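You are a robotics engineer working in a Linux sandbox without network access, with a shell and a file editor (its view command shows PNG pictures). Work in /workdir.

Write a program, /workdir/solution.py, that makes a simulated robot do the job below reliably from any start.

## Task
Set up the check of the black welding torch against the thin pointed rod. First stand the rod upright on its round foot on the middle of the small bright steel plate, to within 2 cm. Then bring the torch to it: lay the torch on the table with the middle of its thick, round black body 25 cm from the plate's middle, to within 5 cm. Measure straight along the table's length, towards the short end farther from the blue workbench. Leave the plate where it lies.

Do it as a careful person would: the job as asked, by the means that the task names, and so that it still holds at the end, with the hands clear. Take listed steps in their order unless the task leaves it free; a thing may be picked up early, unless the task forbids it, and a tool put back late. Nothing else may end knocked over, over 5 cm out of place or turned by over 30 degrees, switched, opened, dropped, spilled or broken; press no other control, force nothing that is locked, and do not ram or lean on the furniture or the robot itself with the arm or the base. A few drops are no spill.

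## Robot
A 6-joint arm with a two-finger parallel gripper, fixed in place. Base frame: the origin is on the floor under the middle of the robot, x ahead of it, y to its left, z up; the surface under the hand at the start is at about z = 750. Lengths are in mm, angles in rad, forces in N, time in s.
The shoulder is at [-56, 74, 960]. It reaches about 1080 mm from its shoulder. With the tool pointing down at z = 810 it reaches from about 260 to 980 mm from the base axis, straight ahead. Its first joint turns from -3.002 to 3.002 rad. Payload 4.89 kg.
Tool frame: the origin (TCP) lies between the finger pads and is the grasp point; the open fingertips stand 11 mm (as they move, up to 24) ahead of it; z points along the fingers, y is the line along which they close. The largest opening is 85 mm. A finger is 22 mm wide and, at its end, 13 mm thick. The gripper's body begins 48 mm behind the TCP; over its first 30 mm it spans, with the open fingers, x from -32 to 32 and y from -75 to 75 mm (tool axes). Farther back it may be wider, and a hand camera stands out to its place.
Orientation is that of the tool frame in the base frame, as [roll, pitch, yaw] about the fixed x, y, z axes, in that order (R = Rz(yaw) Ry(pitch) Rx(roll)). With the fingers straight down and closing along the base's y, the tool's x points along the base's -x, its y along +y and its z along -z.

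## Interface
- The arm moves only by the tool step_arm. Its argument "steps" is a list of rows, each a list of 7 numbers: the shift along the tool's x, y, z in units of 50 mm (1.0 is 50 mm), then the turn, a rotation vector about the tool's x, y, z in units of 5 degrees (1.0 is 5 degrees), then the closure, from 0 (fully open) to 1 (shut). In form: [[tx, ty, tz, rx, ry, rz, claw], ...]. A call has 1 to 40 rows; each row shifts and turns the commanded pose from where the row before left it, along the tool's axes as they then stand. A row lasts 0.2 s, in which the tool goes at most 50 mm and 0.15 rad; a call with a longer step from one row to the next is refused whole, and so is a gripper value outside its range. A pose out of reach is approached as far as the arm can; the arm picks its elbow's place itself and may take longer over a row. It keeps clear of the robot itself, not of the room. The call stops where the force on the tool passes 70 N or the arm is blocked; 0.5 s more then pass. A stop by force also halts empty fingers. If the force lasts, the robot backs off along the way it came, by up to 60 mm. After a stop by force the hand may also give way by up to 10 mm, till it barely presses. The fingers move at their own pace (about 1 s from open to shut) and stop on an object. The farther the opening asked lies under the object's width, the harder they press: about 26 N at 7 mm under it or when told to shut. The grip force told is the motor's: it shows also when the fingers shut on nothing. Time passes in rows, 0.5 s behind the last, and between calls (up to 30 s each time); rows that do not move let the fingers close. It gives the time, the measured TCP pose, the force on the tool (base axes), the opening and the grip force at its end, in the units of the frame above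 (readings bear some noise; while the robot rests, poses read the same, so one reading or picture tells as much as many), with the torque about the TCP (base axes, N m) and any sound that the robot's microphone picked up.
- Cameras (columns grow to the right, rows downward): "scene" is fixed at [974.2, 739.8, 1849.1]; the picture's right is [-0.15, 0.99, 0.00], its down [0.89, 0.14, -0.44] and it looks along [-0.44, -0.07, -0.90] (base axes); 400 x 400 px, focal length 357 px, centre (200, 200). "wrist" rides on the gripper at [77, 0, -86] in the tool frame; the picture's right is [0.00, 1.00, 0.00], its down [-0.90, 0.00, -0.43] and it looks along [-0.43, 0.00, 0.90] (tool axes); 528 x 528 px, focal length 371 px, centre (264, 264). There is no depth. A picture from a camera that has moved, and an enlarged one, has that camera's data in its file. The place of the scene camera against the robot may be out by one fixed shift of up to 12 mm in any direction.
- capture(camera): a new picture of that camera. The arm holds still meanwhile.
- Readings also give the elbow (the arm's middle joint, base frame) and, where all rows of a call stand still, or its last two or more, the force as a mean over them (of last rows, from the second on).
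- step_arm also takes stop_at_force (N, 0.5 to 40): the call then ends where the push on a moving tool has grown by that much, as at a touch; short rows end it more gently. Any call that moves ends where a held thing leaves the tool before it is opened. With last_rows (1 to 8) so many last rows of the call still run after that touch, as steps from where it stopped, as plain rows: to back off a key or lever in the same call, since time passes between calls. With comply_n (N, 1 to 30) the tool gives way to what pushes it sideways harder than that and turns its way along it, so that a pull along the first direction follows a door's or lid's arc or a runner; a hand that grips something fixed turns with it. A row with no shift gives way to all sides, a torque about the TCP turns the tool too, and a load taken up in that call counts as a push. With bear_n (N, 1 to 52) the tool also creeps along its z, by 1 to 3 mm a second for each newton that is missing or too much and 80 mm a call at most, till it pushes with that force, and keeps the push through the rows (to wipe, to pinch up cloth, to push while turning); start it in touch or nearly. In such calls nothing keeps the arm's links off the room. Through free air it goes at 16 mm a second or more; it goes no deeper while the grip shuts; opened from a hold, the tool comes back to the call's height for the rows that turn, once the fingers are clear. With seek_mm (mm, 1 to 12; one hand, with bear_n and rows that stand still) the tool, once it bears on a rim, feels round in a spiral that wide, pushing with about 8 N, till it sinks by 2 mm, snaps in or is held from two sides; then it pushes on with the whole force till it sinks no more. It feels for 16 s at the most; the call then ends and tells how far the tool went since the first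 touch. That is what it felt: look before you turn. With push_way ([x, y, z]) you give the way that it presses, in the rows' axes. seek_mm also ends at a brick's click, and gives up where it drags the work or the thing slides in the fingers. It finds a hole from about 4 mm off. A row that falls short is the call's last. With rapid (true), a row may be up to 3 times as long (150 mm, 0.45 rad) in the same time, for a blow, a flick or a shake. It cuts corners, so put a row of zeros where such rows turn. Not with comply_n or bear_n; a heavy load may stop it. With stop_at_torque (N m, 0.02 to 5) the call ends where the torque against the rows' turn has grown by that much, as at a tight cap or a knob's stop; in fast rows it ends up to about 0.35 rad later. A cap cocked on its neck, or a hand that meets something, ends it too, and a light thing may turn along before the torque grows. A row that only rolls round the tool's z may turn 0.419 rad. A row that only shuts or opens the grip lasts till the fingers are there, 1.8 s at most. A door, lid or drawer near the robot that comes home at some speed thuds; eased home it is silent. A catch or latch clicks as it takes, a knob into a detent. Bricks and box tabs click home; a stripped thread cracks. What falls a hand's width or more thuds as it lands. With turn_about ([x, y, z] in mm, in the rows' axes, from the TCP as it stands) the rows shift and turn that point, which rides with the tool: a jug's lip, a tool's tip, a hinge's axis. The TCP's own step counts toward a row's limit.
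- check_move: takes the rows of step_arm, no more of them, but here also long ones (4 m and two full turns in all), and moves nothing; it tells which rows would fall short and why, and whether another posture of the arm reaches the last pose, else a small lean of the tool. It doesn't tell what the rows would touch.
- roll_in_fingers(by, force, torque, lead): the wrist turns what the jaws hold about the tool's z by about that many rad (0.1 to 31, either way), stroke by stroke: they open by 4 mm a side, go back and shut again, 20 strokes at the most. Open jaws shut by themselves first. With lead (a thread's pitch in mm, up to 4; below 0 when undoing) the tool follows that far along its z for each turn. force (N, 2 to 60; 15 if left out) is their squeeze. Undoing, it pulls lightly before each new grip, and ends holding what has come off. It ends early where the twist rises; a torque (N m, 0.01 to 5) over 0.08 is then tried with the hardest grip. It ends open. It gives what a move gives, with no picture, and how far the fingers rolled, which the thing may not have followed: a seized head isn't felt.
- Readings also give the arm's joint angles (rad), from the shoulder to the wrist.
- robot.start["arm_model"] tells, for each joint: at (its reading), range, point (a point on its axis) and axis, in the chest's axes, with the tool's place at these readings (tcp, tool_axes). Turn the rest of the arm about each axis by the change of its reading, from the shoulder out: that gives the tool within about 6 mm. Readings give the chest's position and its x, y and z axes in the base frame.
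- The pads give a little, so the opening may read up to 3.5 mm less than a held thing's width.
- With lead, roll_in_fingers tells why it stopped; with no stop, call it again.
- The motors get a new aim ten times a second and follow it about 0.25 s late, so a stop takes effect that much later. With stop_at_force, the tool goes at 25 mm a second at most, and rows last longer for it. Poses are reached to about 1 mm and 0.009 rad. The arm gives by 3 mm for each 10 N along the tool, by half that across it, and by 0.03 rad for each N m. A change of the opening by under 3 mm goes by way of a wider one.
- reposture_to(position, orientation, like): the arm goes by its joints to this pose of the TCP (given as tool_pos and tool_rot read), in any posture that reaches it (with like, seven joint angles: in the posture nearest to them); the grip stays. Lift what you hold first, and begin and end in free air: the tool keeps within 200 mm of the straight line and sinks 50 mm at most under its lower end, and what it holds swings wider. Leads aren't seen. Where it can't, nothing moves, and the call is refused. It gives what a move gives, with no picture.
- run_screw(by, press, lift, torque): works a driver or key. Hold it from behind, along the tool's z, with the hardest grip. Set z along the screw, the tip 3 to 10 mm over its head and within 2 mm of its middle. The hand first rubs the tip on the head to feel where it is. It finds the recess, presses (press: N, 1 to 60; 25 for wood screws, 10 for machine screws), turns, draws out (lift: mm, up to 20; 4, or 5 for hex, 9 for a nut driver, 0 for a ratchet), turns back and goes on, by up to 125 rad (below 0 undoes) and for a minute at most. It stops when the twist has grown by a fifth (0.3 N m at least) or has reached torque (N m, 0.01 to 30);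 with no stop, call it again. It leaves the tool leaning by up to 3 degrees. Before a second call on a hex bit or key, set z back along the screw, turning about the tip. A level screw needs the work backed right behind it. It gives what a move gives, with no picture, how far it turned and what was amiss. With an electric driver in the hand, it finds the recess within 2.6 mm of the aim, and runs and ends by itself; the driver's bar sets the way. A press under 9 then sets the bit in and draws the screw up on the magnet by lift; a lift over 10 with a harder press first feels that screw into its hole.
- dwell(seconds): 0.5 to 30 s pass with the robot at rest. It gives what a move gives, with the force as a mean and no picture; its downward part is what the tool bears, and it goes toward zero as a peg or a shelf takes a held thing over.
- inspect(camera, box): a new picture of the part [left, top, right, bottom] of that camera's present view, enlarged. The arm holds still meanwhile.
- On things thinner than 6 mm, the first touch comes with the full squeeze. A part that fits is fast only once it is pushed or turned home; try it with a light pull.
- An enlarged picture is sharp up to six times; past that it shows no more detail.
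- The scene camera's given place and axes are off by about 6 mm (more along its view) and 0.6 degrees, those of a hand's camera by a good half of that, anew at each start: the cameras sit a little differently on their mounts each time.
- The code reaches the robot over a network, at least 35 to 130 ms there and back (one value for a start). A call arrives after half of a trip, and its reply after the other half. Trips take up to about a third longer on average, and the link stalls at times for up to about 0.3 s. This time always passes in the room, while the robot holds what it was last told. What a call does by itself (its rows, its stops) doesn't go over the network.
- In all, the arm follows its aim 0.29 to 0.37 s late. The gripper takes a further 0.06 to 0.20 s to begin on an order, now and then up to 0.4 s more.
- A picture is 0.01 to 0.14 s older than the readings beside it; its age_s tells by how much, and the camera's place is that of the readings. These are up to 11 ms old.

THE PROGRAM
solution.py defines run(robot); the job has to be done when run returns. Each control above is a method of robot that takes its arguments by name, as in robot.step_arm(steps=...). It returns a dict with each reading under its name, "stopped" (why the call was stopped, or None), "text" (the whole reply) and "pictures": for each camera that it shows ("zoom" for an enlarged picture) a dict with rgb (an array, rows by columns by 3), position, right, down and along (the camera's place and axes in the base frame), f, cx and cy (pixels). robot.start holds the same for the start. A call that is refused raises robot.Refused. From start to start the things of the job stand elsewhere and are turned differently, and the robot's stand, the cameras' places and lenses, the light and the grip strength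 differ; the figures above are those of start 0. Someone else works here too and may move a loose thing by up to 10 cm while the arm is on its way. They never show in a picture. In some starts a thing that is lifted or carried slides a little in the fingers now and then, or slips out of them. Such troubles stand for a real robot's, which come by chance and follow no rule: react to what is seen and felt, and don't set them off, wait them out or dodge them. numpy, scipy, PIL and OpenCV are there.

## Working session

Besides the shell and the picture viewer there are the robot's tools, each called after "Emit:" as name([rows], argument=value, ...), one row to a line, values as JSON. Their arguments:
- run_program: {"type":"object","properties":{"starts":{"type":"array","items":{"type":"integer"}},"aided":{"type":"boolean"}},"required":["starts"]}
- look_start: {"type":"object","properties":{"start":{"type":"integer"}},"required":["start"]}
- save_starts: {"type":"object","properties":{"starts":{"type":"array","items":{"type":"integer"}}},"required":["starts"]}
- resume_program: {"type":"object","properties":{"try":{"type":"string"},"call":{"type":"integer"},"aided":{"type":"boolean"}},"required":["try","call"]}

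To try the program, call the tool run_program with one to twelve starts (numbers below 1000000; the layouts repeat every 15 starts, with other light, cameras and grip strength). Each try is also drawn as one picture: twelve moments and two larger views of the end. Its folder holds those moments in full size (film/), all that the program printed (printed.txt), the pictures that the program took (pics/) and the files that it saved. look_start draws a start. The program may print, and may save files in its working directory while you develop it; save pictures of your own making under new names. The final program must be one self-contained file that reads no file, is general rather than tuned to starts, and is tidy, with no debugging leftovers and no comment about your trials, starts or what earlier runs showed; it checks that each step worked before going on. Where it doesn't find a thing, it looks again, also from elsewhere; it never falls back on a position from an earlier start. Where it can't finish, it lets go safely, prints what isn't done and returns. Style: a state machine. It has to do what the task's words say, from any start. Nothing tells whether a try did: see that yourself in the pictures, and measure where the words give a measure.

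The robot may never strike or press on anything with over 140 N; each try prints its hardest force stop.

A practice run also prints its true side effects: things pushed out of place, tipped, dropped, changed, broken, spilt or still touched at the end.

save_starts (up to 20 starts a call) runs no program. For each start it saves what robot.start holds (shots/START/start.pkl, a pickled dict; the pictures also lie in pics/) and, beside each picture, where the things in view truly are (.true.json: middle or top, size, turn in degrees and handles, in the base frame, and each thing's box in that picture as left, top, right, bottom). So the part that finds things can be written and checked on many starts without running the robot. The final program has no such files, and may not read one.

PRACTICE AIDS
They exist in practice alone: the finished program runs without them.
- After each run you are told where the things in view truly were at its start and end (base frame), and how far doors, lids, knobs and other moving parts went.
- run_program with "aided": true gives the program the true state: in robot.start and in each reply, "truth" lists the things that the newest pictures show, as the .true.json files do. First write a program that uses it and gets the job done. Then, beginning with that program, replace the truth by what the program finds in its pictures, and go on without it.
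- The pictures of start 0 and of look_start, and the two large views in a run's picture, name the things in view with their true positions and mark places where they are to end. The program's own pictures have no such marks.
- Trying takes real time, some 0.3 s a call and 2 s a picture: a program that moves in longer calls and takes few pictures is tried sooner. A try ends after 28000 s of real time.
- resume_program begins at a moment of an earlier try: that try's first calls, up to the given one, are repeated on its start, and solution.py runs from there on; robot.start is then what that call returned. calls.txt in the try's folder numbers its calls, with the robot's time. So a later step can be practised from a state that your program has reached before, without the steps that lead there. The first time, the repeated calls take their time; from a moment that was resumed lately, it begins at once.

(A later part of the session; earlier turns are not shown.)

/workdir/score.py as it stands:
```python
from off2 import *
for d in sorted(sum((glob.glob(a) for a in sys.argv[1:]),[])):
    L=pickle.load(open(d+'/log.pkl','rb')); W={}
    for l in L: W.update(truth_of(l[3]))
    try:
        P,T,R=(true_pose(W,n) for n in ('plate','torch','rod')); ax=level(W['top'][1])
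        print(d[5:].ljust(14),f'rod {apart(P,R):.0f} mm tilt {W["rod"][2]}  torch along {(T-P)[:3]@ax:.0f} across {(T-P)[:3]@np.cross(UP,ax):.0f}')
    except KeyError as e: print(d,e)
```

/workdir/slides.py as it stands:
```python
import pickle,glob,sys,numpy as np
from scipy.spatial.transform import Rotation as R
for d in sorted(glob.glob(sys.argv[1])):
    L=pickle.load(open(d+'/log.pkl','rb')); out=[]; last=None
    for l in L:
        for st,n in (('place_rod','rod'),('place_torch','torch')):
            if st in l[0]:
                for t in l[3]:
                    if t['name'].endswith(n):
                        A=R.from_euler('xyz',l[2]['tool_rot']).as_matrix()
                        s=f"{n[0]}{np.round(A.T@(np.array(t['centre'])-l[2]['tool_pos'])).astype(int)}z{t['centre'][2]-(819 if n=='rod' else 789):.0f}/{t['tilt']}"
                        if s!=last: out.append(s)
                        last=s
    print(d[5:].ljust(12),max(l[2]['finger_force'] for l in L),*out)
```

```bash
cd /workdir && ls && ls runs | tail -30 && python3 score.py 'runs/022*' ; python3 stats.py 'runs/022*'; python3 slides.py 'runs/022*'; grep BAD runs/022*/out.txt
```

```text
build.sh
cal0.npy
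cal0.py
fit0.py
fit1.py
lib0.py
mont.py
off.py
off2.py
parts
pics
runs
score.py
shots
showlog.py
slides.py
solution.py
start0
stats.py
t1.py
t2.py
t2s.py
t3.py
t4.py
t5.py
t6.py
t7.py
t_cal.py
t_dim.py
t_obj.py
t_obj2.py
t_obj3.py
t_obj4.py
t_ov.py
t_ov2.py
t_ov3.py
t_ov4.py
t_table.py
t_table2.py
v
vz.py
016_start19
016_start20
016_start21
016_start22
016_start23
016_start24
016_start25
016_start26
016_start27
016_start28
016_start29
017_start28
018_start23
019_start18
019_start23
019_start24
019_start28
020_start23
021_start17
021_start23
022_start23
022_start30
022_start31
022_start32
022_start33
022_start34
022_start35
022_start36
022_start37
022_start38
022_start23    rod 0 mm tilt 1  torch along 246 across -0
022_start30    rod 2 mm tilt 0  torch along 264 across -19
022_start31    rod 2 mm tilt 0  torch along 254 across -4
022_start32    rod 1 mm tilt 1  torch along 250 across 2
022_start33    rod 2 mm tilt 0  torch along 250 across -2
022_start34    rod 1 mm tilt 0  torch along 249 across 5
022_start35    rod 2 mm tilt 1  torch along 250 across 4
022_start36    rod 2 mm tilt 1  torch along 251 across 0
022_start37    rod 1 mm tilt 0  torch along 250 across -0
022_start38    rod 1 mm tilt 1  torch along 247 across -3
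find_table table  0 n=10 seen=10 match min 0.490 (022_start36) med 0.57 max 0.630 err med 0 max 0 (022_start23)
survey table  0 n=12 seen=12 match min 0.660 (022_start37) med 0.69 max 0.740 err med 0 max 0 (022_start23)
survey bench  1 n=10 seen=10 match min 0.000 (022_start23) med 0.00 max 0.000 err med 0 max 0 (022_start23)
survey bench  2 n=10 seen=10 match min 0.026 (022_start36) med 0.03 max 0.028 err med 0 max 0 (022_start23)
survey find plate 1 n=12 seen=12 match min 0.800 (022_start36) med 0.91 max 0.930 err med 2 max 4 (022_start31)
survey find torch 1 n=12 seen=12 match min 0.670 (022_start34) med 0.70 max 0.730 err med 2 max 5 (022_start38)
survey find rod 1 n=12 seen=12 match min 0.450 (022_start38) med 0.63 max 0.720 err med 2 max 3 (022_start38)
survey find tube 1 n=12 seen=12 match min 0.740 (022_start23) med 0.81 max 0.900 err med 2 max 3 (022_start23)
check_rod track plate 1 n=32 seen=27 match min 0.230 (022_start23) med 0.85 max 0.860 err med 2 max 6 (022_start34)
check_rod track rod 1 n=32 seen=32 match min 0.590 (022_start35) med 0.70 max 0.780 err med 2 max 3 (022_start38)
pick_rod track rod 1 n=12 seen=12 match min 0.620 (022_start33) med 0.69 max 0.760 err med 2 max 2 (022_start34)
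pick_rod track rod 2 n=12 seen=12 match min 0.550 (022_start32) med 0.69 max 0.750 err med 2 max 2 (022_start35)
place_rod track plate 1 n=12 seen=12 match min 0.650 (022_start38) med 0.72 max 0.830 err med 3 max 4 (022_start33)
place_rod track torch 1 n=12 seen=5 match min 0.000 (022_start31) med 0.29 max 0.550 err med 4 max 7 (022_start35)
place_rod track tube 1 n=12 seen=3 match min 0.000 (022_start34) med 0.39 max 0.640 err med 2 max 3 (022_start33)
place_rod track_in_hand rod 1 n=12 seen=12 match min 0.580 (022_start33) med 0.70 max 0.770 err med 2 max 4 (022_start38)
place_rod track plate 2 n=10 seen=10 match min 0.730 (022_start23) med 0.80 max 0.840 err med 2 max 3 (022_start34)
place_rod track_in_hand rod 2 n=10 seen=10 match min 0.680 (022_start23) med 0.77 max 0.820 err med 1 max 3 (022_start38)
place_rod track plate 3 n=10 seen=10 match min 0.670 (022_start33) med 0.79 max 0.840 err med 2 max 3 (022_start33)
place_rod track_in_hand rod 3 n=10 seen=10 match min 0.690 (022_start30) med 0.72 max 0.780 err med 2 max 4 (022_start38)
check_torch track torch 1 n=20 seen=20 match min 0.390 (022_start30) med 0.58 max 0.660 err med 3 max 14 (022_start35)
pick_torch track torch 1 n=10 seen=10 match min 0.590 (022_start37) med 0.66 max 0.690 err med 3 max 4 (022_start32)
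pick_torch track torch 2 n=10 seen=10 match min 0.580 (022_start37) med 0.61 max 0.650 err med 2 max 4 (022_start36)
place_torch track plate 1 n=10 seen=10 match min 0.660 (022_start23) med 0.67 max 0.670 err med 2 max 3 (022_start31)
place_torch track rod 1 n=10 seen=10 match min 0.480 (022_start30) med 0.52 max 0.590 err med 2 max 4 (022_start33)
place_torch track tube 1 n=10 seen=6 match min 0.140 (022_start23) med 0.57 max 0.650 err med 2 max 3 (022_start33)
place_torch track plate 2 n=10 seen=10 match min 0.640 (022_start38) med 0.67 max 0.670 err med 2 max 3 (022_start31)
place_torch track rod 2 n=10 seen=10 match min 0.530 (022_start36) med 0.58 max 0.630 err med 2 max 3 (022_start33)
place_torch track tube 2 n=10 seen=0 match min 0.000 (022_start23) med 0.00 max 0.560 
check_torch track plate 1 n=10 seen=10 match min 0.810 (022_start38) med 0.86 max 0.860 err med 2 max 3 (022_start34)
check_torch track torch 2 n=10 seen=10 match min 0.400 (022_start30) med 0.46 max 0.560 err med 4 max 19 (022_start35)
check_torch track rod 1 n=10 seen=10 match min 0.590 (022_start36) med 0.68 max 0.780 err med 2 max 3 (022_start35)
check_torch track tube 1 n=10 seen=2 match min 0.000 (022_start23) med 0.30 max 0.640 err med 2 max 2 (022_start32)
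022_start23  42.0 r[15  0 24]z35/0 r[16  0 24]z35/0 r[17  0 24]z29/0 t[  3 -34 -12]z35/88 t[  3 -35 -12]z38/87
022_start30  28.8 r[21  0 19]z34/1 r[20  0 19]z36/1 r[20  0 19]z30/0 t[  4 -35 -10]z35/88 t[  3 -35  -9]z35/89 t[  3 -35  -8]z34/89
022_start31  30.2 r[21  0 48]z11/1 r[13  0 25]z35/2 r[12  0 26]z35/0 r[14  0 28]z25/1 t[  5 -34 -12]z38/88 t[  3 -35 -10]z36/90 t[  2 -34  -9]z35/90
022_start32  43.2 r[13  0 26]z35/1 r[12  0 25]z35/0 r[12  0 25]z30/0 t[  6 -34 -10]z37/88 t[  5 -34 -10]z35/88
022_start33  36.9 r[20  0 18]z34/0 r[20  0 19]z36/1 r[19  0 18]z29/1 t[  4 -35 -13]z38/88 t[  4 -35 -13]z36/88
022_start34  21.3 r[14  0 23]z35/4 r[13  0 27]z33/1 r[13  0 27]z36/0 r[13  0 27]z30/0 t[  5 -34 -11]z36/87 t[  5 -33 -10]z37/82 t[  6 -33 -10]z37/82
022_start35  31.3 r[21  0 16]z34/1 r[20  0 16]z34/1 r[21  0 16]z29/1 r[20  0 16]z30/1 t[  4 -34 -12]z37/88 t[  4 -34 -12]z33/88 t[  5 -34 -12]z34/88
022_start36  30.8 r[14  1 25]z34/3 r[13  1 25]z34/1 r[14  0 25]z29/1 t[  4 -35 -10]z34/87 t[  4 -35 -10]z35/88
022_start37  23.7 r[12  0 25]z34/2 r[11  0 26]z35/0 r[11  0 26]z28/0 t[  4 -34 -14]z37/88 t[  4 -35 -14]z34/88 t[  3 -35 -14]z33/88
022_start38  25.7 r[15  0 23]z35/1 r[15  0 24]z34/1 r[16  0 24]z29/1 t[  4 -35 -11]z36/88 t[  4 -35 -12]z36/88 t[  2 -35 -10]z33/89
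runs/022_start30/out.txt:  track torch True m=[0.39 0.37] [380. 829. 798. 183.  12. -14.] err [-2.  5. -7.] 0deg BAD 2.4s
runs/022_start35/out.txt:  track torch True m=[0.35 0.41] [366. 875. 797. 188.  12. -14.] err [ -1. -14.  -1.] -1deg BAD 2.2s
runs/022_start35/out.txt:  track torch True m=[0.35 0.43] [366. 870. 797. 183.  12. -14.] err [ -1. -19.  -1.] -5deg BAD 2.0s
```

```bash
cd /workdir && cat parts/a_head.py parts/b_see.py
```

```text
"""Sets up the torch check: stands the pointed rod on the middle of the steel plate, then lays
the torch 25 cm from the plate, towards the table's end that is farther from the workbench.

Lengths are in mm, angles in rad and forces in N, all in the robot's base frame.
"""
import itertools
from contextlib import suppress
from dataclasses import dataclass
from enum import Enum, auto

import cv2
import numpy as np
from scipy.ndimage import map_coordinates
from scipy.optimize import least_squares
from scipy.spatial.transform import Rotation

UP = np.array([0.0, 0.0, 1.0])
NO_BALLS = np.zeros((0, 4))
FULL_OPENING = 85.0
ROUGH_TABLE_HEIGHT = 750.0


class Trouble(Exception):
    """A step did not work out."""


def require(condition, trouble):
    if not condition:
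        raise Trouble(trouble)


# ------------------------------------------------------------------------------- geometry
# A thing's pose is [x, y, z, heading, pitch, roll]. The room it takes up is a set of balls,
# each [x, y, z, radius].
# A hand pose is [x, y, z, heading, lean]: the jaws close horizontally, the camera is on the
# side opposite to the heading, and the fingers lean from straight down towards the heading.

def wrap(angle):
    return (angle + np.pi) % (2 * np.pi) - np.pi


def unit(v):
    return v / np.maximum(np.linalg.norm(v, axis=-1, keepdims=True), 1e-9)


def level(heading):
    """The horizontal unit vector(s) of a heading."""
    heading = np.asarray(heading, float)
    return np.stack([np.cos(heading), np.sin(heading), np.zeros_like(heading)], -1)


def bearing(v):
    return np.arctan2(v[..., 1], v[..., 0])


def apart(a, b):
    """The horizontal distance between points or poses."""
    return np.linalg.norm(a[..., :2] - b[..., :2], axis=-1)


def thing_pose(point, heading=0.0, pitch=0.0, roll=0.0):
    return np.r_[point, heading, pitch, roll]


def axes_of(poses):
    return Rotation.from_euler("ZYX", poses[..., 3:]).as_matrix()


def hand_pose(point, heading, lean):
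    return np.r_[point, heading, lean]


def hand_axes(poses):
    """The tool's axes as matrix columns, for one hand pose or many."""
    ahead, lean = level(poses[..., 3]), poses[..., 4, None]
    z = np.sin(lean) * ahead - np.cos(lean) * UP
    y = np.cross(UP, ahead)
    return np.stack([np.cross(y, z), y, z], -1)


def shifted(pose, by):
    return np.r_[pose[:3] + by, pose[3:]]


def backed_off(hand, distance, rise=0.0):
    return shifted(hand, rise * UP - distance * hand_axes(hand)[:, 2])


def carried(balls, points, axes):
    """Balls given in a frame's own axes, at each of the frame's places (N, 3), (N, 3, 3)."""
    centres = points[:, None] + balls[:, :3] @ axes.transpose(0, 2, 1)
    return np.concatenate([centres, np.broadcast_to(balls[:, 3:], centres.shape[:2] + (1,))], -1)


def placed(balls, pose):
    return carried(balls, pose[None, :3], axes_of(pose[None]))[0]


def gaps(balls, others):
    """The least gap of each set of balls (..., K, 4) to the other balls (M, 4)."""
    distance = np.linalg.norm(balls[..., None, :3] - others[:, :3], axis=-1)
    return (distance - balls[..., None, 3] - others[:, 3]).min((-1, -2), initial=np.inf)


# ------------------------------------------------------------------- outlines in pictures

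def blurred(image, sigma):
    return cv2.GaussianBlur(image.astype(np.float32), (0, 0), sigma)


class View:
    """One picture and its camera, with the pixels that the robot hides blanked out."""

    def __init__(self, picture, camera, robot_balls, error):
        self.camera, self.robot_balls = camera, robot_balls
        self.log_rgb = np.log(blurred(picture["rgb"], 0.6) + 8)
        self.focal, self.centre = picture["f"], np.array([picture["cx"], picture["cy"]])
        self.given_eye = np.array(picture["position"], float)
        self.given_axes = np.stack([picture["right"], picture["down"], picture["along"]], 1)
        self.put_right(error)

    def mounted(self, error):
        """The camera's place and axes, given the error of its mount (a shift and a turn)."""
        return (self.given_eye + self.given_axes @ error[:3],
                self.given_axes @ Rotation.from_rotvec(error[3:]).as_matrix())

    def put_right(self, error):
        self.eye, self.axes = self.mounted(error)
        rows, columns = np.indices(self.log_rgb.shape[:2])
        self.rays = self.rays_of(np.stack([columns, rows], -1) + 0.5, self.axes)
        self.open = np.ones(rows.shape, bool)
        for offset, radius in zip(self.robot_balls[:, :3] - self.eye, self.robot_balls[:, 3] + 4):
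            if np.linalg.norm(offset) > radius + 20:
                self.open &= self.rays @ offset < np.sqrt(offset @ offset - radius ** 2)
        log = np.where(self.open[..., None], self.log_rgb, np.nan)
        self.layers = {"shade": log.max(-1), "red": log[..., 0], "green": log @ [-1.2, 3.4, -1.8]}

    def rays_of(self, pixels, axes):
        depth = np.full(pixels.shape[:-1] + (1,), self.focal)
        return unit(np.concatenate([pixels - self.centre, depth], -1) @ axes.T)

    def pixels(self, points):
        local = (points - self.eye) @ self.axes
        depth = np.where(local[..., 2:] > 20, local[..., 2:], np.nan)
        return self.centre + self.focal * local[..., :2] / depth

    def sample(self, layer, points):
        """The layer's values where these points would show; NaN where they would not."""
        pixels = np.nan_to_num(self.pixels(points) - 0.5, nan=-5.0)
        return map_coordinates(self.layers[layer], [pixels[..., 1], pixels[..., 0]], order=1, cval=np.nan)

    def on_level(self, pixels, height, error):
        eye, axes = self.mounted(error)
        rays = self.rays_of(pixels, axes)
        return eye + rays * (height - eye[2]) / rays[:, 2:]


class Shape:
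    """An outline. Inside each of its points it is darker (tone 1) or brighter (-1) than
    outside, or either (0). A thin shape counts a pair of points only if both match."""
    layer, softness, thin = "shade", 0.3, False

    def outline(self, eyes):
        """The points and their outward normals as seen from each eye, in the shape's axes."""
        return self.points, self.normals

    def tally(self, poses, views, blur):
        """Per pose: how many points the views bear out to within blur mm, and how many they see.
        The fixed camera's views are coarser and much alike, so they count for less."""
        origins, axes = poses[:, :3], axes_of(poses)
        agreement, seen = np.zeros(len(poses)), np.zeros(len(poses))
        fixed_views = sum(view.camera == "scene" for view in views)
        for view in views:
            weight = 0.5 / fixed_views if view.camera == "scene" else 1.0
            points, normals = self.outline(np.einsum("ni,nij->nj", view.eye - origins, axes))
            points = origins[:, None] + points @ axes.transpose(0, 2, 1)
            normals = normals @ axes.transpose(0, 2, 1)
            pixel = np.linalg.norm(origins - view.eye, axis=1)[:, None, None] / view.focal
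            reach = np.maximum(blur, 1.3 * pixel)
            step = (view.sample(self.layer, points + normals * reach)
                    - view.sample(self.layer, points - normals * np.minimum(reach, self.depth[:, None])))
            step = np.tanh(np.where(self.tone == 0, np.abs(step), step * self.tone) / self.softness)
            if self.thin:
                step = step.reshape(len(poses), -1, 2).min(-1).repeat(2, 1)
            agreement += weight * np.nansum(step, 1)
            seen += weight * np.isfinite(step).sum(1)
        return agreement, seen

    def evidence(self, poses, views, blur):
        parts = np.array_split(poses, len(poses) * len(self.tone) // 100000 + 1)
        agreement, seen = np.hstack([self.tally(part, views, blur) for part in parts])
        return agreement - 0.2 * seen

    def match(self, pose, views, blur):
        """How well the views show the outline at this pose, up to 1."""
        agreement, seen = self.tally(pose[None], views, blur)
        return agreement[0] / (seen[0] + 0.25 * len(self.tone))

    def ranked(self, poses, views, blur):
        """The poses, from the likeliest down."""
        return poses[np.argsort(-self.evidence(poses, views, blur))]

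    def refine(self, poses, views, steps, finest):
        """Climbs from each pose in ever finer steps. Returns the best pose and its match."""
        poses, steps = np.atleast_2d(poses), np.array(steps, float)
        while True:
            moves = np.array(list(itertools.product(*[(0, -step, step) if step else (0,) for step in steps])))
            for _ in range(2):
                trials = poses[:, None] + moves
                scores = self.evidence(trials.reshape(-1, 6), views, steps[0]).reshape(len(poses), -1)
                poses = trials[np.arange(len(poses)), scores.argmax(1)]
            poses = poses[np.argsort(-scores.max(1))[:(len(poses) + 1) // 2]]
            if steps[0] <= finest:
                return poses[0], self.match(poses[0], views, 3 * finest)
            steps = steps / 2


class Disc(Shape):
    """A dark, level disc at some height over the origin."""

    def __init__(self, radius, height, softness):
        self.normals = level(np.radians(np.arange(0, 360, 30)))
        self.points = radius * self.normals + height * UP
        self.tone, self.depth = np.ones(len(self.points)), np.full(len(self.points), radius)
        self.softness = softness


class Rectangle(Shape):
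    def __init__(self, length, width, tone, layer, softness):
        self.half, self.layer, self.softness = np.array([length, width]) / 2, layer, softness
        rim = np.array([(t, side, 0, side) for t in np.linspace(-0.85, 0.85, 7) for side in (-1, 1)]
                       + [(side, t, side, 0) for t in np.linspace(-0.8, 0.8, 5) for side in (-1, 1)])
        self.points = np.c_[rim[:, :2] * self.half, np.zeros(len(rim))]
        self.normals = np.c_[rim[:, 2:], np.zeros(len(rim))]
        self.tone, self.depth = np.full(len(rim), tone), np.full(len(rim), width / 2)

    def outside(self, pose, points):
        """How far the points lie outside the rectangle, seen from above; below 0 inside it."""
        over = np.abs((points[..., :3] - pose[:3]) @ axes_of(pose))[..., :2] - self.half
        return np.linalg.norm(np.maximum(over, 0), axis=-1) + np.minimum(over.max(-1), 0)


def rib(way, radius, slope=0, tone=1, angles=(np.nan,)):
    """Pairs of outline points on a circle, some way along an axis. The slope is the angle by
    which their normals face along the axis. They lie at the given angles from the side that
    faces the eye, or else where the line of sight grazes the surface. Angles are in degrees."""
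    return [(way, radius, np.radians(slope), tone, np.radians(angle), side)
            for angle in angles for side in (-1, 1)]


class Turned(Shape):
    """A shape of round parts, each (start, axis, ribs)."""

    def __init__(self, *parts, thin=False):
        rows = np.array([[*(np.array(start) + way * np.array(axis)), *axis, *rest]
                         for start, axis, ribs in parts for way, *rest in itertools.chain(*ribs)])
        self.centres, self.directions = rows[:, :3], rows[:, 3:6]
        self.depth, self.slopes, self.tone = rows[:, 6], rows[:, 7:8], rows[:, 8]
        self.angles, self.sides, self.thin = rows[:, 9:10], rows[:, 10:], thin

    def outline(self, eyes):
        sight = unit(eyes[:, None] - self.centres)
        along = (sight * self.directions).sum(-1, keepdims=True)
        facing = unit(sight - along * self.directions)
        grazing = -np.tan(self.slopes) * along / np.sqrt(np.maximum(1 - along ** 2, 1e-6))
        cos = np.where(np.isnan(self.angles), grazing, np.cos(self.angles))
        sin = self.sides * np.sqrt(np.where(np.abs(cos) < 1, 1 - cos ** 2, np.nan))
        radial = cos * facing + sin * np.cross(self.directions, facing)
        return (self.centres + self.depth[:, None] * radial,
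                np.cos(self.slopes) * radial + np.sin(self.slopes) * self.directions)


# ----------------------------------------------------------------------------- the things

ORIGIN, AHEAD = (0, 0, 0), (1, 0, 0)
TABLE = Rectangle(1200, 800, 1, "green", 0.4)    # its origin is the middle of its top


def grid_points(centre, half, step):
    """A level grid that spans half (x, y) to each side of the centre pose."""
    xs, ys = (np.arange(-(size // step), size // step + 1) * step for size in half)
    offsets = np.stack(np.meshgrid(xs, ys), -1).reshape(-1, 2)
    return centre[:3] + offsets @ axes_of(centre)[:, :2].T


def poses_at(points, headings=(0.0,), pitch=0.0, roll=0.0):
    return np.vstack([np.c_[points, np.tile([heading, pitch, roll], (len(points), 1))] for heading in headings])


def first_few(poses, count, spacing):
    """The first of the poses that lie at least some mm apart."""
    chosen = []
    while len(chosen) < count and len(poses):
        chosen.append(poses[0])
        poses = poses[np.linalg.norm(poses[:, :3] - poses[0, :3], axis=1) >= spacing]
    return np.array(chosen)


def headings_every(degrees, up_to=360):
    return np.radians(np.arange(0, up_to, degrees))


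def find_table(views):
    points = grid_points(thing_pose(ROUGH_TABLE_HEIGHT * UP), (1100, 1100), 50)
    poses = TABLE.ranked(poses_at(points, headings_every(5, 180)), views, 45)
    table, match = TABLE.refine(first_few(poses, 8, 120), views, (44, 44, 0, 0.06, 0, 0), 11)
    require(match > 0.45, "the table is not in sight")
    return table


def workbench_evidence(view, table):
    """How much a view shows of blue paint next to wooden boards, beyond the table."""
    red, green, blue = np.moveaxis(view.log_rgb, -1, 0)
    way = (table[2] - view.eye[2]) / np.minimum(view.rays[..., 2:], -1e-6)
    beyond = view.open & (TABLE.outside(table, view.eye + way * view.rays) > 30)
    require(beyond.mean() > 0.05, "the room beyond the table is not in sight")
    walls = beyond & (green >= np.percentile(green[beyond], 70))
    warmth, brightness = red - blue - np.median((red - blue)[walls]), green - np.median(green[walls])
    paint = beyond & (warmth < -0.45) & (brightness < -0.6)
    wood = beyond & (warmth > 0.25) & (brightness > -1.0)
    return np.sqrt(blurred(paint, 12) * blurred(wood, 12)).mean()


class Thing:
    """A loose thing on the table, and its pose when it was last seen."""
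    pose = None

    def room(self):
        return NO_BALLS if self.pose is None else placed(self.balls, self.pose)

    def fit(self, poses, views):
        return self.shape.refine(poses, views, self.steps, self.finest)

    def search(self, views, centre, half):
        """The likeliest pose on a patch of the table's top, and its match."""
        return self.fit(self.guesses(views, centre, half), views)

    def accept(self, pose, match):
        if match >= self.least_match:
            self.pose = pose
        return match >= self.least_match

    def find(self, views, table):
        """Looks for it all over the table. Tells whether it is seen."""
        return self.accept(*self.search(views, table, TABLE.half - 20))

    def track(self, views, table):
        """Looks for it where it was, and round there. Tells whether it is seen."""
        if self.pose is None:
            return False
        here = self.fit(self.pose, views)
        there = self.search(views, thing_pose(np.r_[self.pose[:2], table[2]], self.pose[3]), (125, 125))
        return self.accept(*(there if there[1] > here[1] + 0.1 else here))


class Plate(Thing):
    """Its origin is the middle of its top."""
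    name, height = "plate", 10.0
    shape = Rectangle(150, 100, -1, "shade", 0.2)
    balls = np.array([[x, y, -10, 12] for x in np.linspace(-68, 68, 7) for y in np.linspace(-43, 43, 5)])
    steps, finest, least_match = (8, 8, 0, 0.12, 0, 0), 1.0, 0.5

    def guesses(self, views, centre, half):
        poses = poses_at(grid_points(centre, half, 16) + self.height * UP, headings_every(15, 180))
        return first_few(self.shape.ranked(poses, views, 13), 12, 20)


class Torch(Thing):
    """Its origin is the middle of its round body; its neck sets out along x and then bends.
    It rests on its body and its nozzle, with the bend to either side."""
    name, weight, height = "torch", 12.8, 47.5
    pitch, rolls = np.radians(11.5), np.radians([-14, -166])
    bend, bent = np.array([185, 0, 0]), np.array([0.755, -0.656, 0])
    bulge = Turned((ORIGIN, UP, [rib(48 * np.sin(slope), 48 * np.cos(slope), np.degrees(slope))
                                 for slope in np.radians([-35, -18, 0, 18, 35])]))
    shape = Turned(
        (ORIGIN, AHEAD, [rib(-54, 45, -90, 1, (15, 45)), rib(-36, 42.5, -90, 1, (15, 45)),
                         rib(-26, 42, -12), rib(-10, 47.5, -15), rib(-2, 48.3), rib(7, 48.3, 10),
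                         rib(14, 46.5, 20), rib(22, 44, 30), rib(31, 37, 42), rib(44, 27, 20),
                         rib(57, 17.5), rib(64, 17.3), rib(70, 16.8)]
         + [rib(way, 8.5) for way in (79, 90, 105, 120, 135, 150, 165)]),
        (bend, bent, [rib(20, 8.5), rib(38, 8.5), rib(51, 9, 90, 1, (15, 45)),
                      rib(70, 10, 0, -1), rib(90, 9.5, 0, -1)]))
    balls = np.vstack([[[-58, 0, 0, 50], [-28, 0, 0, 46], [0, 0, 0, 49], [35, 0, 0, 33], [60, 0, 0, 19]],
                       [[way, 0, 0, 10] for way in range(85, 186, 20)],
                       np.c_[bend + np.outer(range(20, 101, 20), bent), np.full(5, 11)]])
    steps, finest, least_match = (6, 6, 0, 0.05, 0, 0), 0.75, 0.33

    def resting(self, point, heading, table):
        return thing_pose(np.r_[point[:2], table[2] + self.height], heading, self.pitch, self.pose[5])

    def guesses(self, views, centre, half):
        spots = self.bulge.ranked(poses_at(grid_points(centre, half, 12) + self.height * UP), views, 12)
        poses = poses_at(spots[:400, :3], headings_every(7.5), self.pitch, self.rolls[0])
        return [np.r_[pose[:5], roll] for pose in first_few(self.shape.ranked(poses, views, 9), 8, 13)
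                for roll in self.rolls]


class Tube(Thing):
    """An offcut that is only in the way. It shows best by its black mouth."""
    name = "tube"
    shape = Disc(20.5, 100, 0.4)
    balls = np.array([[0, 0, z, 31] for z in (15, 48, 80)])
    steps, finest, least_match = (5, 5, 0, 0, 0, 0), 1.25, 0.55

    def __init__(self, torch):
        self.torch = torch

    def guesses(self, views, centre, half):
        points = grid_points(centre, half, 8)
        poses = poses_at(points[apart(points, self.torch.pose) > 70])
        return first_few(self.shape.ranked(poses, views, 7), 8, 20)


class Rod(Thing):
    """Its origin is under its magnetic foot, and its shaft runs along z."""
    name, weight, foot_radius = "rod", 1.0, 20.0
    foot_ribs = [rib(0.3, 20, -20, 1, (12, 36, 60)), rib(6.3, 19.8, 0, -1, (15, 45)),
                 rib(6.5, 20, 0, 0, (100, 120, 140, 160))]
    foot = Turned((ORIGIN, UP, foot_ribs + [rib(40, 3), rib(55, 3)]))
    shaft = Turned((ORIGIN, UP, [rib(way, 3) for way in range(28, 130, 25)]), thin=True)
    shape = Turned((ORIGIN, UP, foot_ribs + [rib(way, 3) for way in range(30, 130, 11)]
                    + [rib(131, 2.8, 22), rib(134, 1.8, 40)]), thin=True)
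    balls = np.array([[0, 0, 8, 22]] + [[0, 0, z, 7] for z in range(34, 138, 11)])
    steps, finest, least_match = (2, 2, 0, 0, 0, 0), 0.5, 0.38

    def __init__(self, plate):
        self.plate = plate

    def floor(self, points, height):
        """The points, put on the table's top at this height, or on the plate."""
        on_plate = Plate.shape.outside(self.plate.pose, points) < 0
        return points * [1, 1, 0] + (height + Plate.height * on_plate)[..., None] * UP

    def resting(self, point, heading, table):
        return thing_pose(self.floor(point, table[2]), heading)

    def guesses(self, views, centre, half):
        points = self.floor(grid_points(centre, half, 3.5), centre[2])
        poses = self.shaft.ranked(poses_at(points, [centre[3]]), views, 4)[:1500]
        return first_few(self.shape.ranked(poses, views, 3), 16, 5)

    def track_in_hand(self, views, point, heading, length):
        """Looks for it hanging from the point by about this length: it may have slid along the
        pads, and swung between them. Tells whether it is seen."""
        poses = np.array([[0, across, -way, heading, swing, 0] for way in np.arange(length - 14, length + 46, 2)
                          for across in (-2, 0, 2) for swing in np.radians(np.arange(-30, 31))])
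        poses[:, :3] = point + np.einsum("nij,nj->ni", axes_of(poses), poses[:, :3])
        poses = first_few(self.foot.ranked(poses, views, 2.5), 12, 4)
        pose, match = self.foot.refine(poses, views, (2, 2, 2, 0, 0, 0), 0.5)
        if match >= 0.44:
            shaft = point - pose[:3]
            self.pose = thing_pose(pose[:3], heading, np.arctan2(shaft @ level(heading), shaft[2]))
        return match >= 0.44


# --------------------------------------------------------------------- camera calibration

def shared_spots(views, table):
    """Spots of the table's pattern that two views share: (view, pixels, other view, pixels)."""
    cell, half, search = 1.7, 16, 24
    xs, ys = (np.arange(-size, size, cell) for size in TABLE.half + 10)
    axes = axes_of(table)
    grid = table[:3] + xs[None, :, None] * axes[:, 0] + ys[:, None, None] * axes[:, 1]
    maps = []
    for view in views:
        red = view.sample("red", grid)
        filled = np.nan_to_num(red, nan=4.0)
        band = blurred(filled, 1.0) - blurred(filled, 3.5)
        whole = cv2.erode(np.isfinite(red).astype(np.uint8), np.ones((2 * half + 6,) * 2, np.uint8))
        maps.append((view, band / np.sqrt(blurred(band * band, 3) + 1e-4), whole))

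    edge, pairs = half + search, []
    for (view, pattern, whole), (other, other_pattern, other_whole) in itertools.combinations(maps, 2):
        if view.camera == other.camera == "scene":
            continue
        spots = []
        for y, x in itertools.product(range(edge, len(ys) - edge, 26), range(edge, len(xs) - edge, 26)):
            if not (whole[y, x] and other_whole[y, x]):
                continue
            likeness = cv2.matchTemplate(other_pattern[y - edge:y + edge, x - edge:x + edge],
                                         pattern[y - half:y + half, x - half:x + half], cv2.TM_CCOEFF_NORMED)
            _, peak, _, (i, j) = cv2.minMaxLoc(likeness)
            if peak > 0.55 and 0 < i < 2 * search and 0 < j < 2 * search:
                before, after = likeness[[j, j - 1], [i - 1, i]], likeness[[j, j + 1], [i + 1, i]]
                shift = np.array([i, j]) - search + 0.5 * (before - after) / (before + after - 2 * peak - 1e-6)
                spots.append([grid[y, x], grid[y, x] + axes[:, :2] @ shift * cell])
        if len(spots) >= 3:
            spots = np.array(spots)
            pairs.append((view, view.pixels(spots[:, 0]), other, other.pixels(spots[:, 1])))
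    return pairs


def mount_errors(views, table):
    """The errors of both cameras' mounts, and the table's height, that make the views agree."""
    pairs = shared_spots(views, table)
    spread = np.array([4] * 3 + [0.007] * 3 + [12] * 3 + [0.012] * 3 + [3])

    def unpack(x):
        x = x * spread
        return {"wrist": x[:6], "scene": x[6:12]}, table[2] + x[12]

    def misfit(x):
        errors, height = unpack(x)
        return np.concatenate([x] + [(a.on_level(here, height, errors[a.camera])
                                      - b.on_level(there, height, errors[b.camera]))[:, :2].ravel()
                                     for a, here, b, there in pairs])

    rough = least_squares(misfit, np.zeros(len(spread)), loss="soft_l1")
    fit = least_squares(misfit, rough.x, loss="cauchy", f_scale=0.7)
    require((np.abs(fit.fun) < 1.5).sum() > 200, "the cameras' pictures do not fit together")
    return unpack(fit.x)


class Cameras:
    """Takes views with the hand's camera and the fixed one."""

    def __init__(self, robot, arm):
        self.robot, self.arm = robot, arm
        self.errors = {"wrist": np.zeros(6), "scene": np.zeros(6)}

    def view(self, picture, camera):
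        return View(picture, camera, self.arm.balls(), self.errors[camera])

    def capture(self, camera):
        return self.view(self.robot.capture(camera=camera)["pictures"][camera], camera)

    def zoom(self, point, half):
        """The fixed camera's enlarged view of what lies within half mm of the point."""
        whole = self.robot.start["pictures"]["scene"]
        right, down, depth = np.array([whole["right"], whole["down"], whole["along"]]) @ (point[:3] - whole["position"])
        size = np.array(whole["rgb"].shape[1::-1])
        reach = int(np.clip(whole["f"] * half / depth, 34, size.min() / 2))
        middle = np.array([whole["cx"], whole["cy"]]) + whole["f"] * np.array([right, down]) / depth
        middle = np.clip(middle, reach, size - reach).astype(int)
        reply = self.robot.inspect(camera="scene", box=np.r_[middle - reach, middle + reach].tolist())
        return self.view(reply["pictures"]["zoom"], "scene")

    def look(self, point, half):
        return [self.capture("wrist"), self.zoom(point, half)]

    def calibrate(self, views, table):
        """Puts right these views and all later ones. Returns the table's pose as they show it."""
        self.errors, height = mount_errors(views, table)
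        for view in views:
            view.put_right(self.errors[view.camera])
        table, match = TABLE.refine(np.r_[table[:2], height, table[3:]], views, (24, 24, 0, 0.03, 0, 0), 3)
        require(match > 0.3, "the table is not where it seemed to be")
        return table
```

```bash
cd /workdir && cat parts/c_move.py
```

```text
# -------------------------------------------------------------------------------- the arm

class Body:
    """The arm's geometry: which hand poses it reaches, and the room it takes up there."""

    def __init__(self, start):
        model = start["arm_model"]
        points = np.array(model["point"]) + start["chest position"]
        tcp = np.array(model["tcp"]) + start["chest position"]
        across, tool_z, out = np.array(model["axis"][1]), np.array(model["axis"][6]), level(model["at"][0])

        def in_plane(a, b):
            return np.hypot((a - b) @ out, (a - b)[2])

        self.ranges, self.hub = np.array(model["range"]), points[0]
        self.upper_arm, self.forearm = in_plane(points[3], points[1]), in_plane(points[4], points[3])
        self.offset = (points[5] - self.hub) @ across
        self.hand_length = (tcp - points[5]) @ tool_z
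        self.wrist_link = np.linalg.norm(tcp - self.hand_length * tool_z - points[5])
        self.stand = np.array([[*self.hub, 100], [*(self.hub - 100 * UP), 100]]
                              + [[x, y, self.hub[2] - 190, 85] for x in (-105, 0, 105) for y in (-105, 0, 105)])
        self.pole = np.array([[-60, -220, self.hub[2] + z, 68] for z in range(-100, 500, 40)])    # on the stand

    @staticmethod
    def hand_balls(opening):
        """Balls round the gripper and its camera, in tool axes."""
        pad, tip = opening / 2 + 6, 13 - 13 * (opening / FULL_OPENING) ** 2
        finger = np.array([[0, pad, tip, 12], [0, pad + 2, tip - 16, 14], [0, pad + 8, tip - 36, 20],
                           [0, 48, -72, 32]])
        trunk = [[0, 0, -85, 40], [0, 0, -120, 45], [0, 0, -155, 45], [0, 0, -195, 48],
                 [50, 0, -115, 22], [84, 0, -98, 28]]
        return np.vstack([finger, finger * [1, -1, 1, 1], trunk])

    def solve(self, points, axes, opening):
        """For tool poses (N, 3), (N, 3, 3): the reach to spare (below 0 where there is none, or
        a joint would pass its range), and the balls round the hand and round the arm."""
        x, z = axes[..., 0], axes[..., 2]
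        wrist = points - self.hand_length * z
        radius = apart(wrist, self.hub)
        pan = bearing(wrist - self.hub) - np.arcsin(np.minimum(self.offset / radius, 1))
        out, across = level(pan), level(pan + np.pi / 2)
        link = unit(np.cross(z, across))
        knuckle = wrist - self.wrist_link * link
        ahead, high = ((knuckle - self.hub) * out).sum(1), knuckle[:, 2] - self.hub[2]
        span, a, b = np.hypot(ahead, high), self.upper_arm, self.forearm
        bend = np.arccos(np.clip((span ** 2 - a * a - b * b) / (2 * a * b), -1, 1))
        lift = np.arctan2(ahead, high) - np.arctan2(b * np.sin(bend), a + b * np.cos(bend))
        pitch = np.arctan2(link[:, 2], (link * out).sum(1)) + lift + bend
        roll = np.arctan2((np.cross(x, link) * z).sum(1), -(x * link).sum(1))
        allowed = (radius > self.offset + 90) & (np.abs((z * across).sum(1)) < 0.94)
        allowed &= bend < self.ranges[3, 1] - 0.25
        for joint, angle in ((0, pan), (1, lift), (4, pitch), (6, roll)):
            allowed &= (angle > self.ranges[joint, 0] + 0.1) & (angle < self.ranges[joint, 1] - 0.1)
        spare = np.where(allowed, 0.996 * (a + b) - span, -1000.0)

        elbow = self.hub + a * (np.sin(lift)[:, None] * out + np.cos(lift)[:, None] * UP)
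        shoulder, forearm_end = self.hub + self.offset * across, knuckle - self.offset * across
        arm = [(wrist, 52), (wrist - 30 * z, 50), (knuckle, 52), (knuckle - 30 * link, 50),
               (knuckle - 70 * across, 50), (forearm_end - 15 * across, 55)]
        arm += [(elbow + t * (forearm_end - elbow), 68 - 25 * t) for t in np.linspace(0, 0.85, 7)]
        arm += [(shoulder + t * (elbow - self.hub), 72) for t in np.linspace(0, 1, 7)]
        arm = np.stack([np.c_[centre, np.full(len(points), size)] for centre, size in arm], 1)
        return spare, carried(self.hand_balls(opening), points, axes), arm


def poses_along(route, step, turn):
    """Hand poses along a route's straight legs, at most step mm and turn rad apart."""
    poses = []
    for a, b in zip(route, route[1:]):
        rows = max(np.linalg.norm((b - a)[:3]) / step, np.linalg.norm((b - a)[3:]) / turn)
        poses += list(np.linspace(a, b, int(np.ceil(rows - 1e-6)) + 1)[1:])
    return np.array(poses or [route[-1]])


class Arm:
    """Moves the hand along routes that keep clear of the table and of what is on it."""

    def __init__(self, robot):
        self.robot, self.reading, self.body = robot, robot.start, Body(robot.start)
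        self.opening = FULL_OPENING    # what the fingers are told
        self.load = NO_BALLS           # what is held, in tool axes
        self.table = thing_pose(ROUGH_TABLE_HEIGHT * UP)

    @property
    def point(self):
        return np.array(self.reading["tool_pos"], float)

    @property
    def axes(self):
        return Rotation.from_euler("xyz", self.reading["tool_rot"]).as_matrix()

    @property
    def pose(self):
        axes = self.axes
        heading = bearing(axes[:, 1]) - np.pi / 2
        return self.unwound(hand_pose(self.point, heading, np.arctan2(axes[:, 2] @ level(heading), -axes[2, 2])))

    def outward(self, point):
        return bearing(point[:3] - self.body.hub)

    def unwound(self, pose):
        """The same pose, with its heading counted from the wrist's mid position."""
        middle = self.outward(pose) - 0.2
        return hand_pose(pose[:3], middle + wrap(pose[3] - middle), pose[4])

    def balls(self):
        """Balls round the hand and the arm as they stand."""
        _, hand, arm = self.body.solve(self.point[None], self.axes[None], self.reading["opening"])
        return np.vstack([hand[0], arm[0]])

    def take_up(self, balls):
        self.load = np.c_[(balls[:, :3] - self.point) @ self.axes, balls[:, 3]]

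    def judge(self, poses, obstacles, opening, load=NO_BALLS):
        """Per hand pose: the reach to spare, the least gap to the obstacles (for a load also to
        the table's edge), and the least height over the table."""
        poses = np.atleast_2d(poses)
        points, axes = poses[:, :3], hand_axes(poses)
        spare, hand, arm = self.body.solve(points, axes, opening)
        load = carried(load, points, axes)
        everything = np.concatenate([hand, load, arm], 1)
        gap = np.minimum.reduce([gaps(everything, obstacles), gaps(hand, self.body.stand), gaps(arm, self.body.pole),
                                 (-TABLE.outside(self.table, load)).min(1, initial=np.inf)])
        return spare, gap, (everything[..., 2] - everything[..., 3]).min(1) - self.table[2]

    def comfort(self, poses, obstacles, opening):
        """A score for the reach and the room that these hand poses leave; -inf if they leave none."""
        spare, gap, height = (values.min() for values in self.judge(poses, obstacles, opening))
        return min(spare, 60) + 2 * min(gap, 50) if spare > 2 and gap > 6 and height > 0 else -np.inf

    def within_reach(self, pose):
        """The pose, drawn in towards the robot if it lies too far out."""
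        poses = [shifted(pose, -way * level(self.outward(pose))) for way in range(0, 450, 15)]
        return poses[np.argmax(self.judge(poses, NO_BALLS, FULL_OPENING)[0] > 30)]

    def route_to(self, goal, obstacles, margins):
        """The shortest of a family of routes (up, in, round, down) with the widest of the margins."""
        start, goal = self.pose, self.unwound(goal)
        hand = (obstacles, max(self.opening, self.reading["opening"]), self.load)
        end_spare, end_gap, end_height = self.judge([start, goal], *hand)
        require(end_spare[1] >= 0, "a pose is out of reach")
        sideways, low = np.cross(UP, unit((goal - start)[:3])), max(start[2], goal[2])
        routes = [[start, goal]]
        for rise, inward, side in itertools.product((0, 50, 120, 200, 300), (0, 80, 200),
                                                    (0, 90, -90, 180, -180, 320, -320)):
            a, b = (shifted(end, (low + rise - end[2]) * UP - inward * level(self.outward(end)))
                    for end in (start, goal))
            routes.append([start, a, shifted((a + b) / 2, side * sideways), b, goal])
        routes.sort(key=lambda route: np.linalg.norm(np.diff(route, axis=0)[:, :3] * [1, 1, 3], axis=1).sum())
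        for margin, route in itertools.product(margins, routes):
            poses = poses_along(route, 15, 0.08)
            spare, gap, height = self.judge(poses, *hand)
            # A tight start or goal may be left and reached, but the way widens from there.
            way = np.linalg.norm(poses[:, None, :3] - np.array([start[:3], goal[:3]]), axis=-1)
            needed = np.minimum((end_gap - 4 + 0.15 * np.maximum(way - 30, 0)).min(1), margin)
            if (spare.min() >= min(0, end_spare[0] - 1) and (gap >= needed).all()
                    and height.min() >= min(15, end_height.min() - 3) and self.permits(route)):
                return route
        raise Trouble("there is no clear way for the arm")

    def rows(self, poses):
        """The rows that lead from where the hand is through these poses."""
        point, axes, rows = self.point, self.axes, []
        for pose in poses:
            turn = Rotation.from_matrix(axes.T @ hand_axes(pose)).as_rotvec(degrees=True)
            rows.append([*(axes.T @ (pose[:3] - point) / 50), *(turn / 5), 1 - self.opening / FULL_OPENING])
            point, axes = pose[:3], hand_axes(pose)
        return np.array(rows).tolist()

    def permits(self, route):
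        return "would fall short" not in self.robot.check_move(steps=self.rows(poses_along(route, 100, 0.25)[:40]))

    def follow(self, poses, **options):
        """Runs through the poses, one a row. Returns why it stopped short, or None."""
        for first in range(0, len(poses), 40):
            self.reading = self.robot.step_arm(steps=self.rows(poses[first:first + 40]), **options)
            if self.reading["stopped"]:
                return self.reading["stopped"]
        return None

    def travel(self, poses, **options):
        stopped = self.follow(poses, **options)
        require(not stopped, f"the arm did not get there ({stopped})")
        require(np.linalg.norm(self.point - poses[-1][:3]) < 12, "the arm fell short of its goal")

    def go(self, goal, obstacles):
        """Takes the empty hand to the goal, wide of the obstacles."""
        self.travel(poses_along(self.route_to(goal, obstacles, (100, 50, 20)), 45, 0.12))

    def carry(self, goal, obstacles, force):
        """Takes the load to the goal, low and slowly. Stops where it drags or bumps with this force."""
        self.travel(poses_along(self.route_to(goal, obstacles, (30, 15)), 20, 0.06), stop_at_force=force)

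    def slide(self, goal, step):
        """Goes straight to the goal, by step mm a row."""
        self.travel(poses_along([self.pose, self.unwound(goal)], step, 0.05))

    def feel(self, goal, step, force):
        """Goes straight towards the goal till it meets the force. Tells whether it stopped short."""
        poses = poses_along([self.pose, self.unwound(goal)], step, 0.05)
        return bool(self.follow(poses, stop_at_force=force))

    def set_fingers(self, opening):
        """Opens or shuts the fingers, and returns the opening that they reach."""
        self.opening = opening
        self.reading = self.robot.step_arm(steps=[[0, 0, 0, 0, 0, 0, 1 - opening / FULL_OPENING]])
        return self.reading["opening"]

    def weigh(self):
        """The mean downward pull on the resting hand."""
        self.reading = self.robot.dwell(seconds=0.8)
        return -self.reading["mean force"][2]
```

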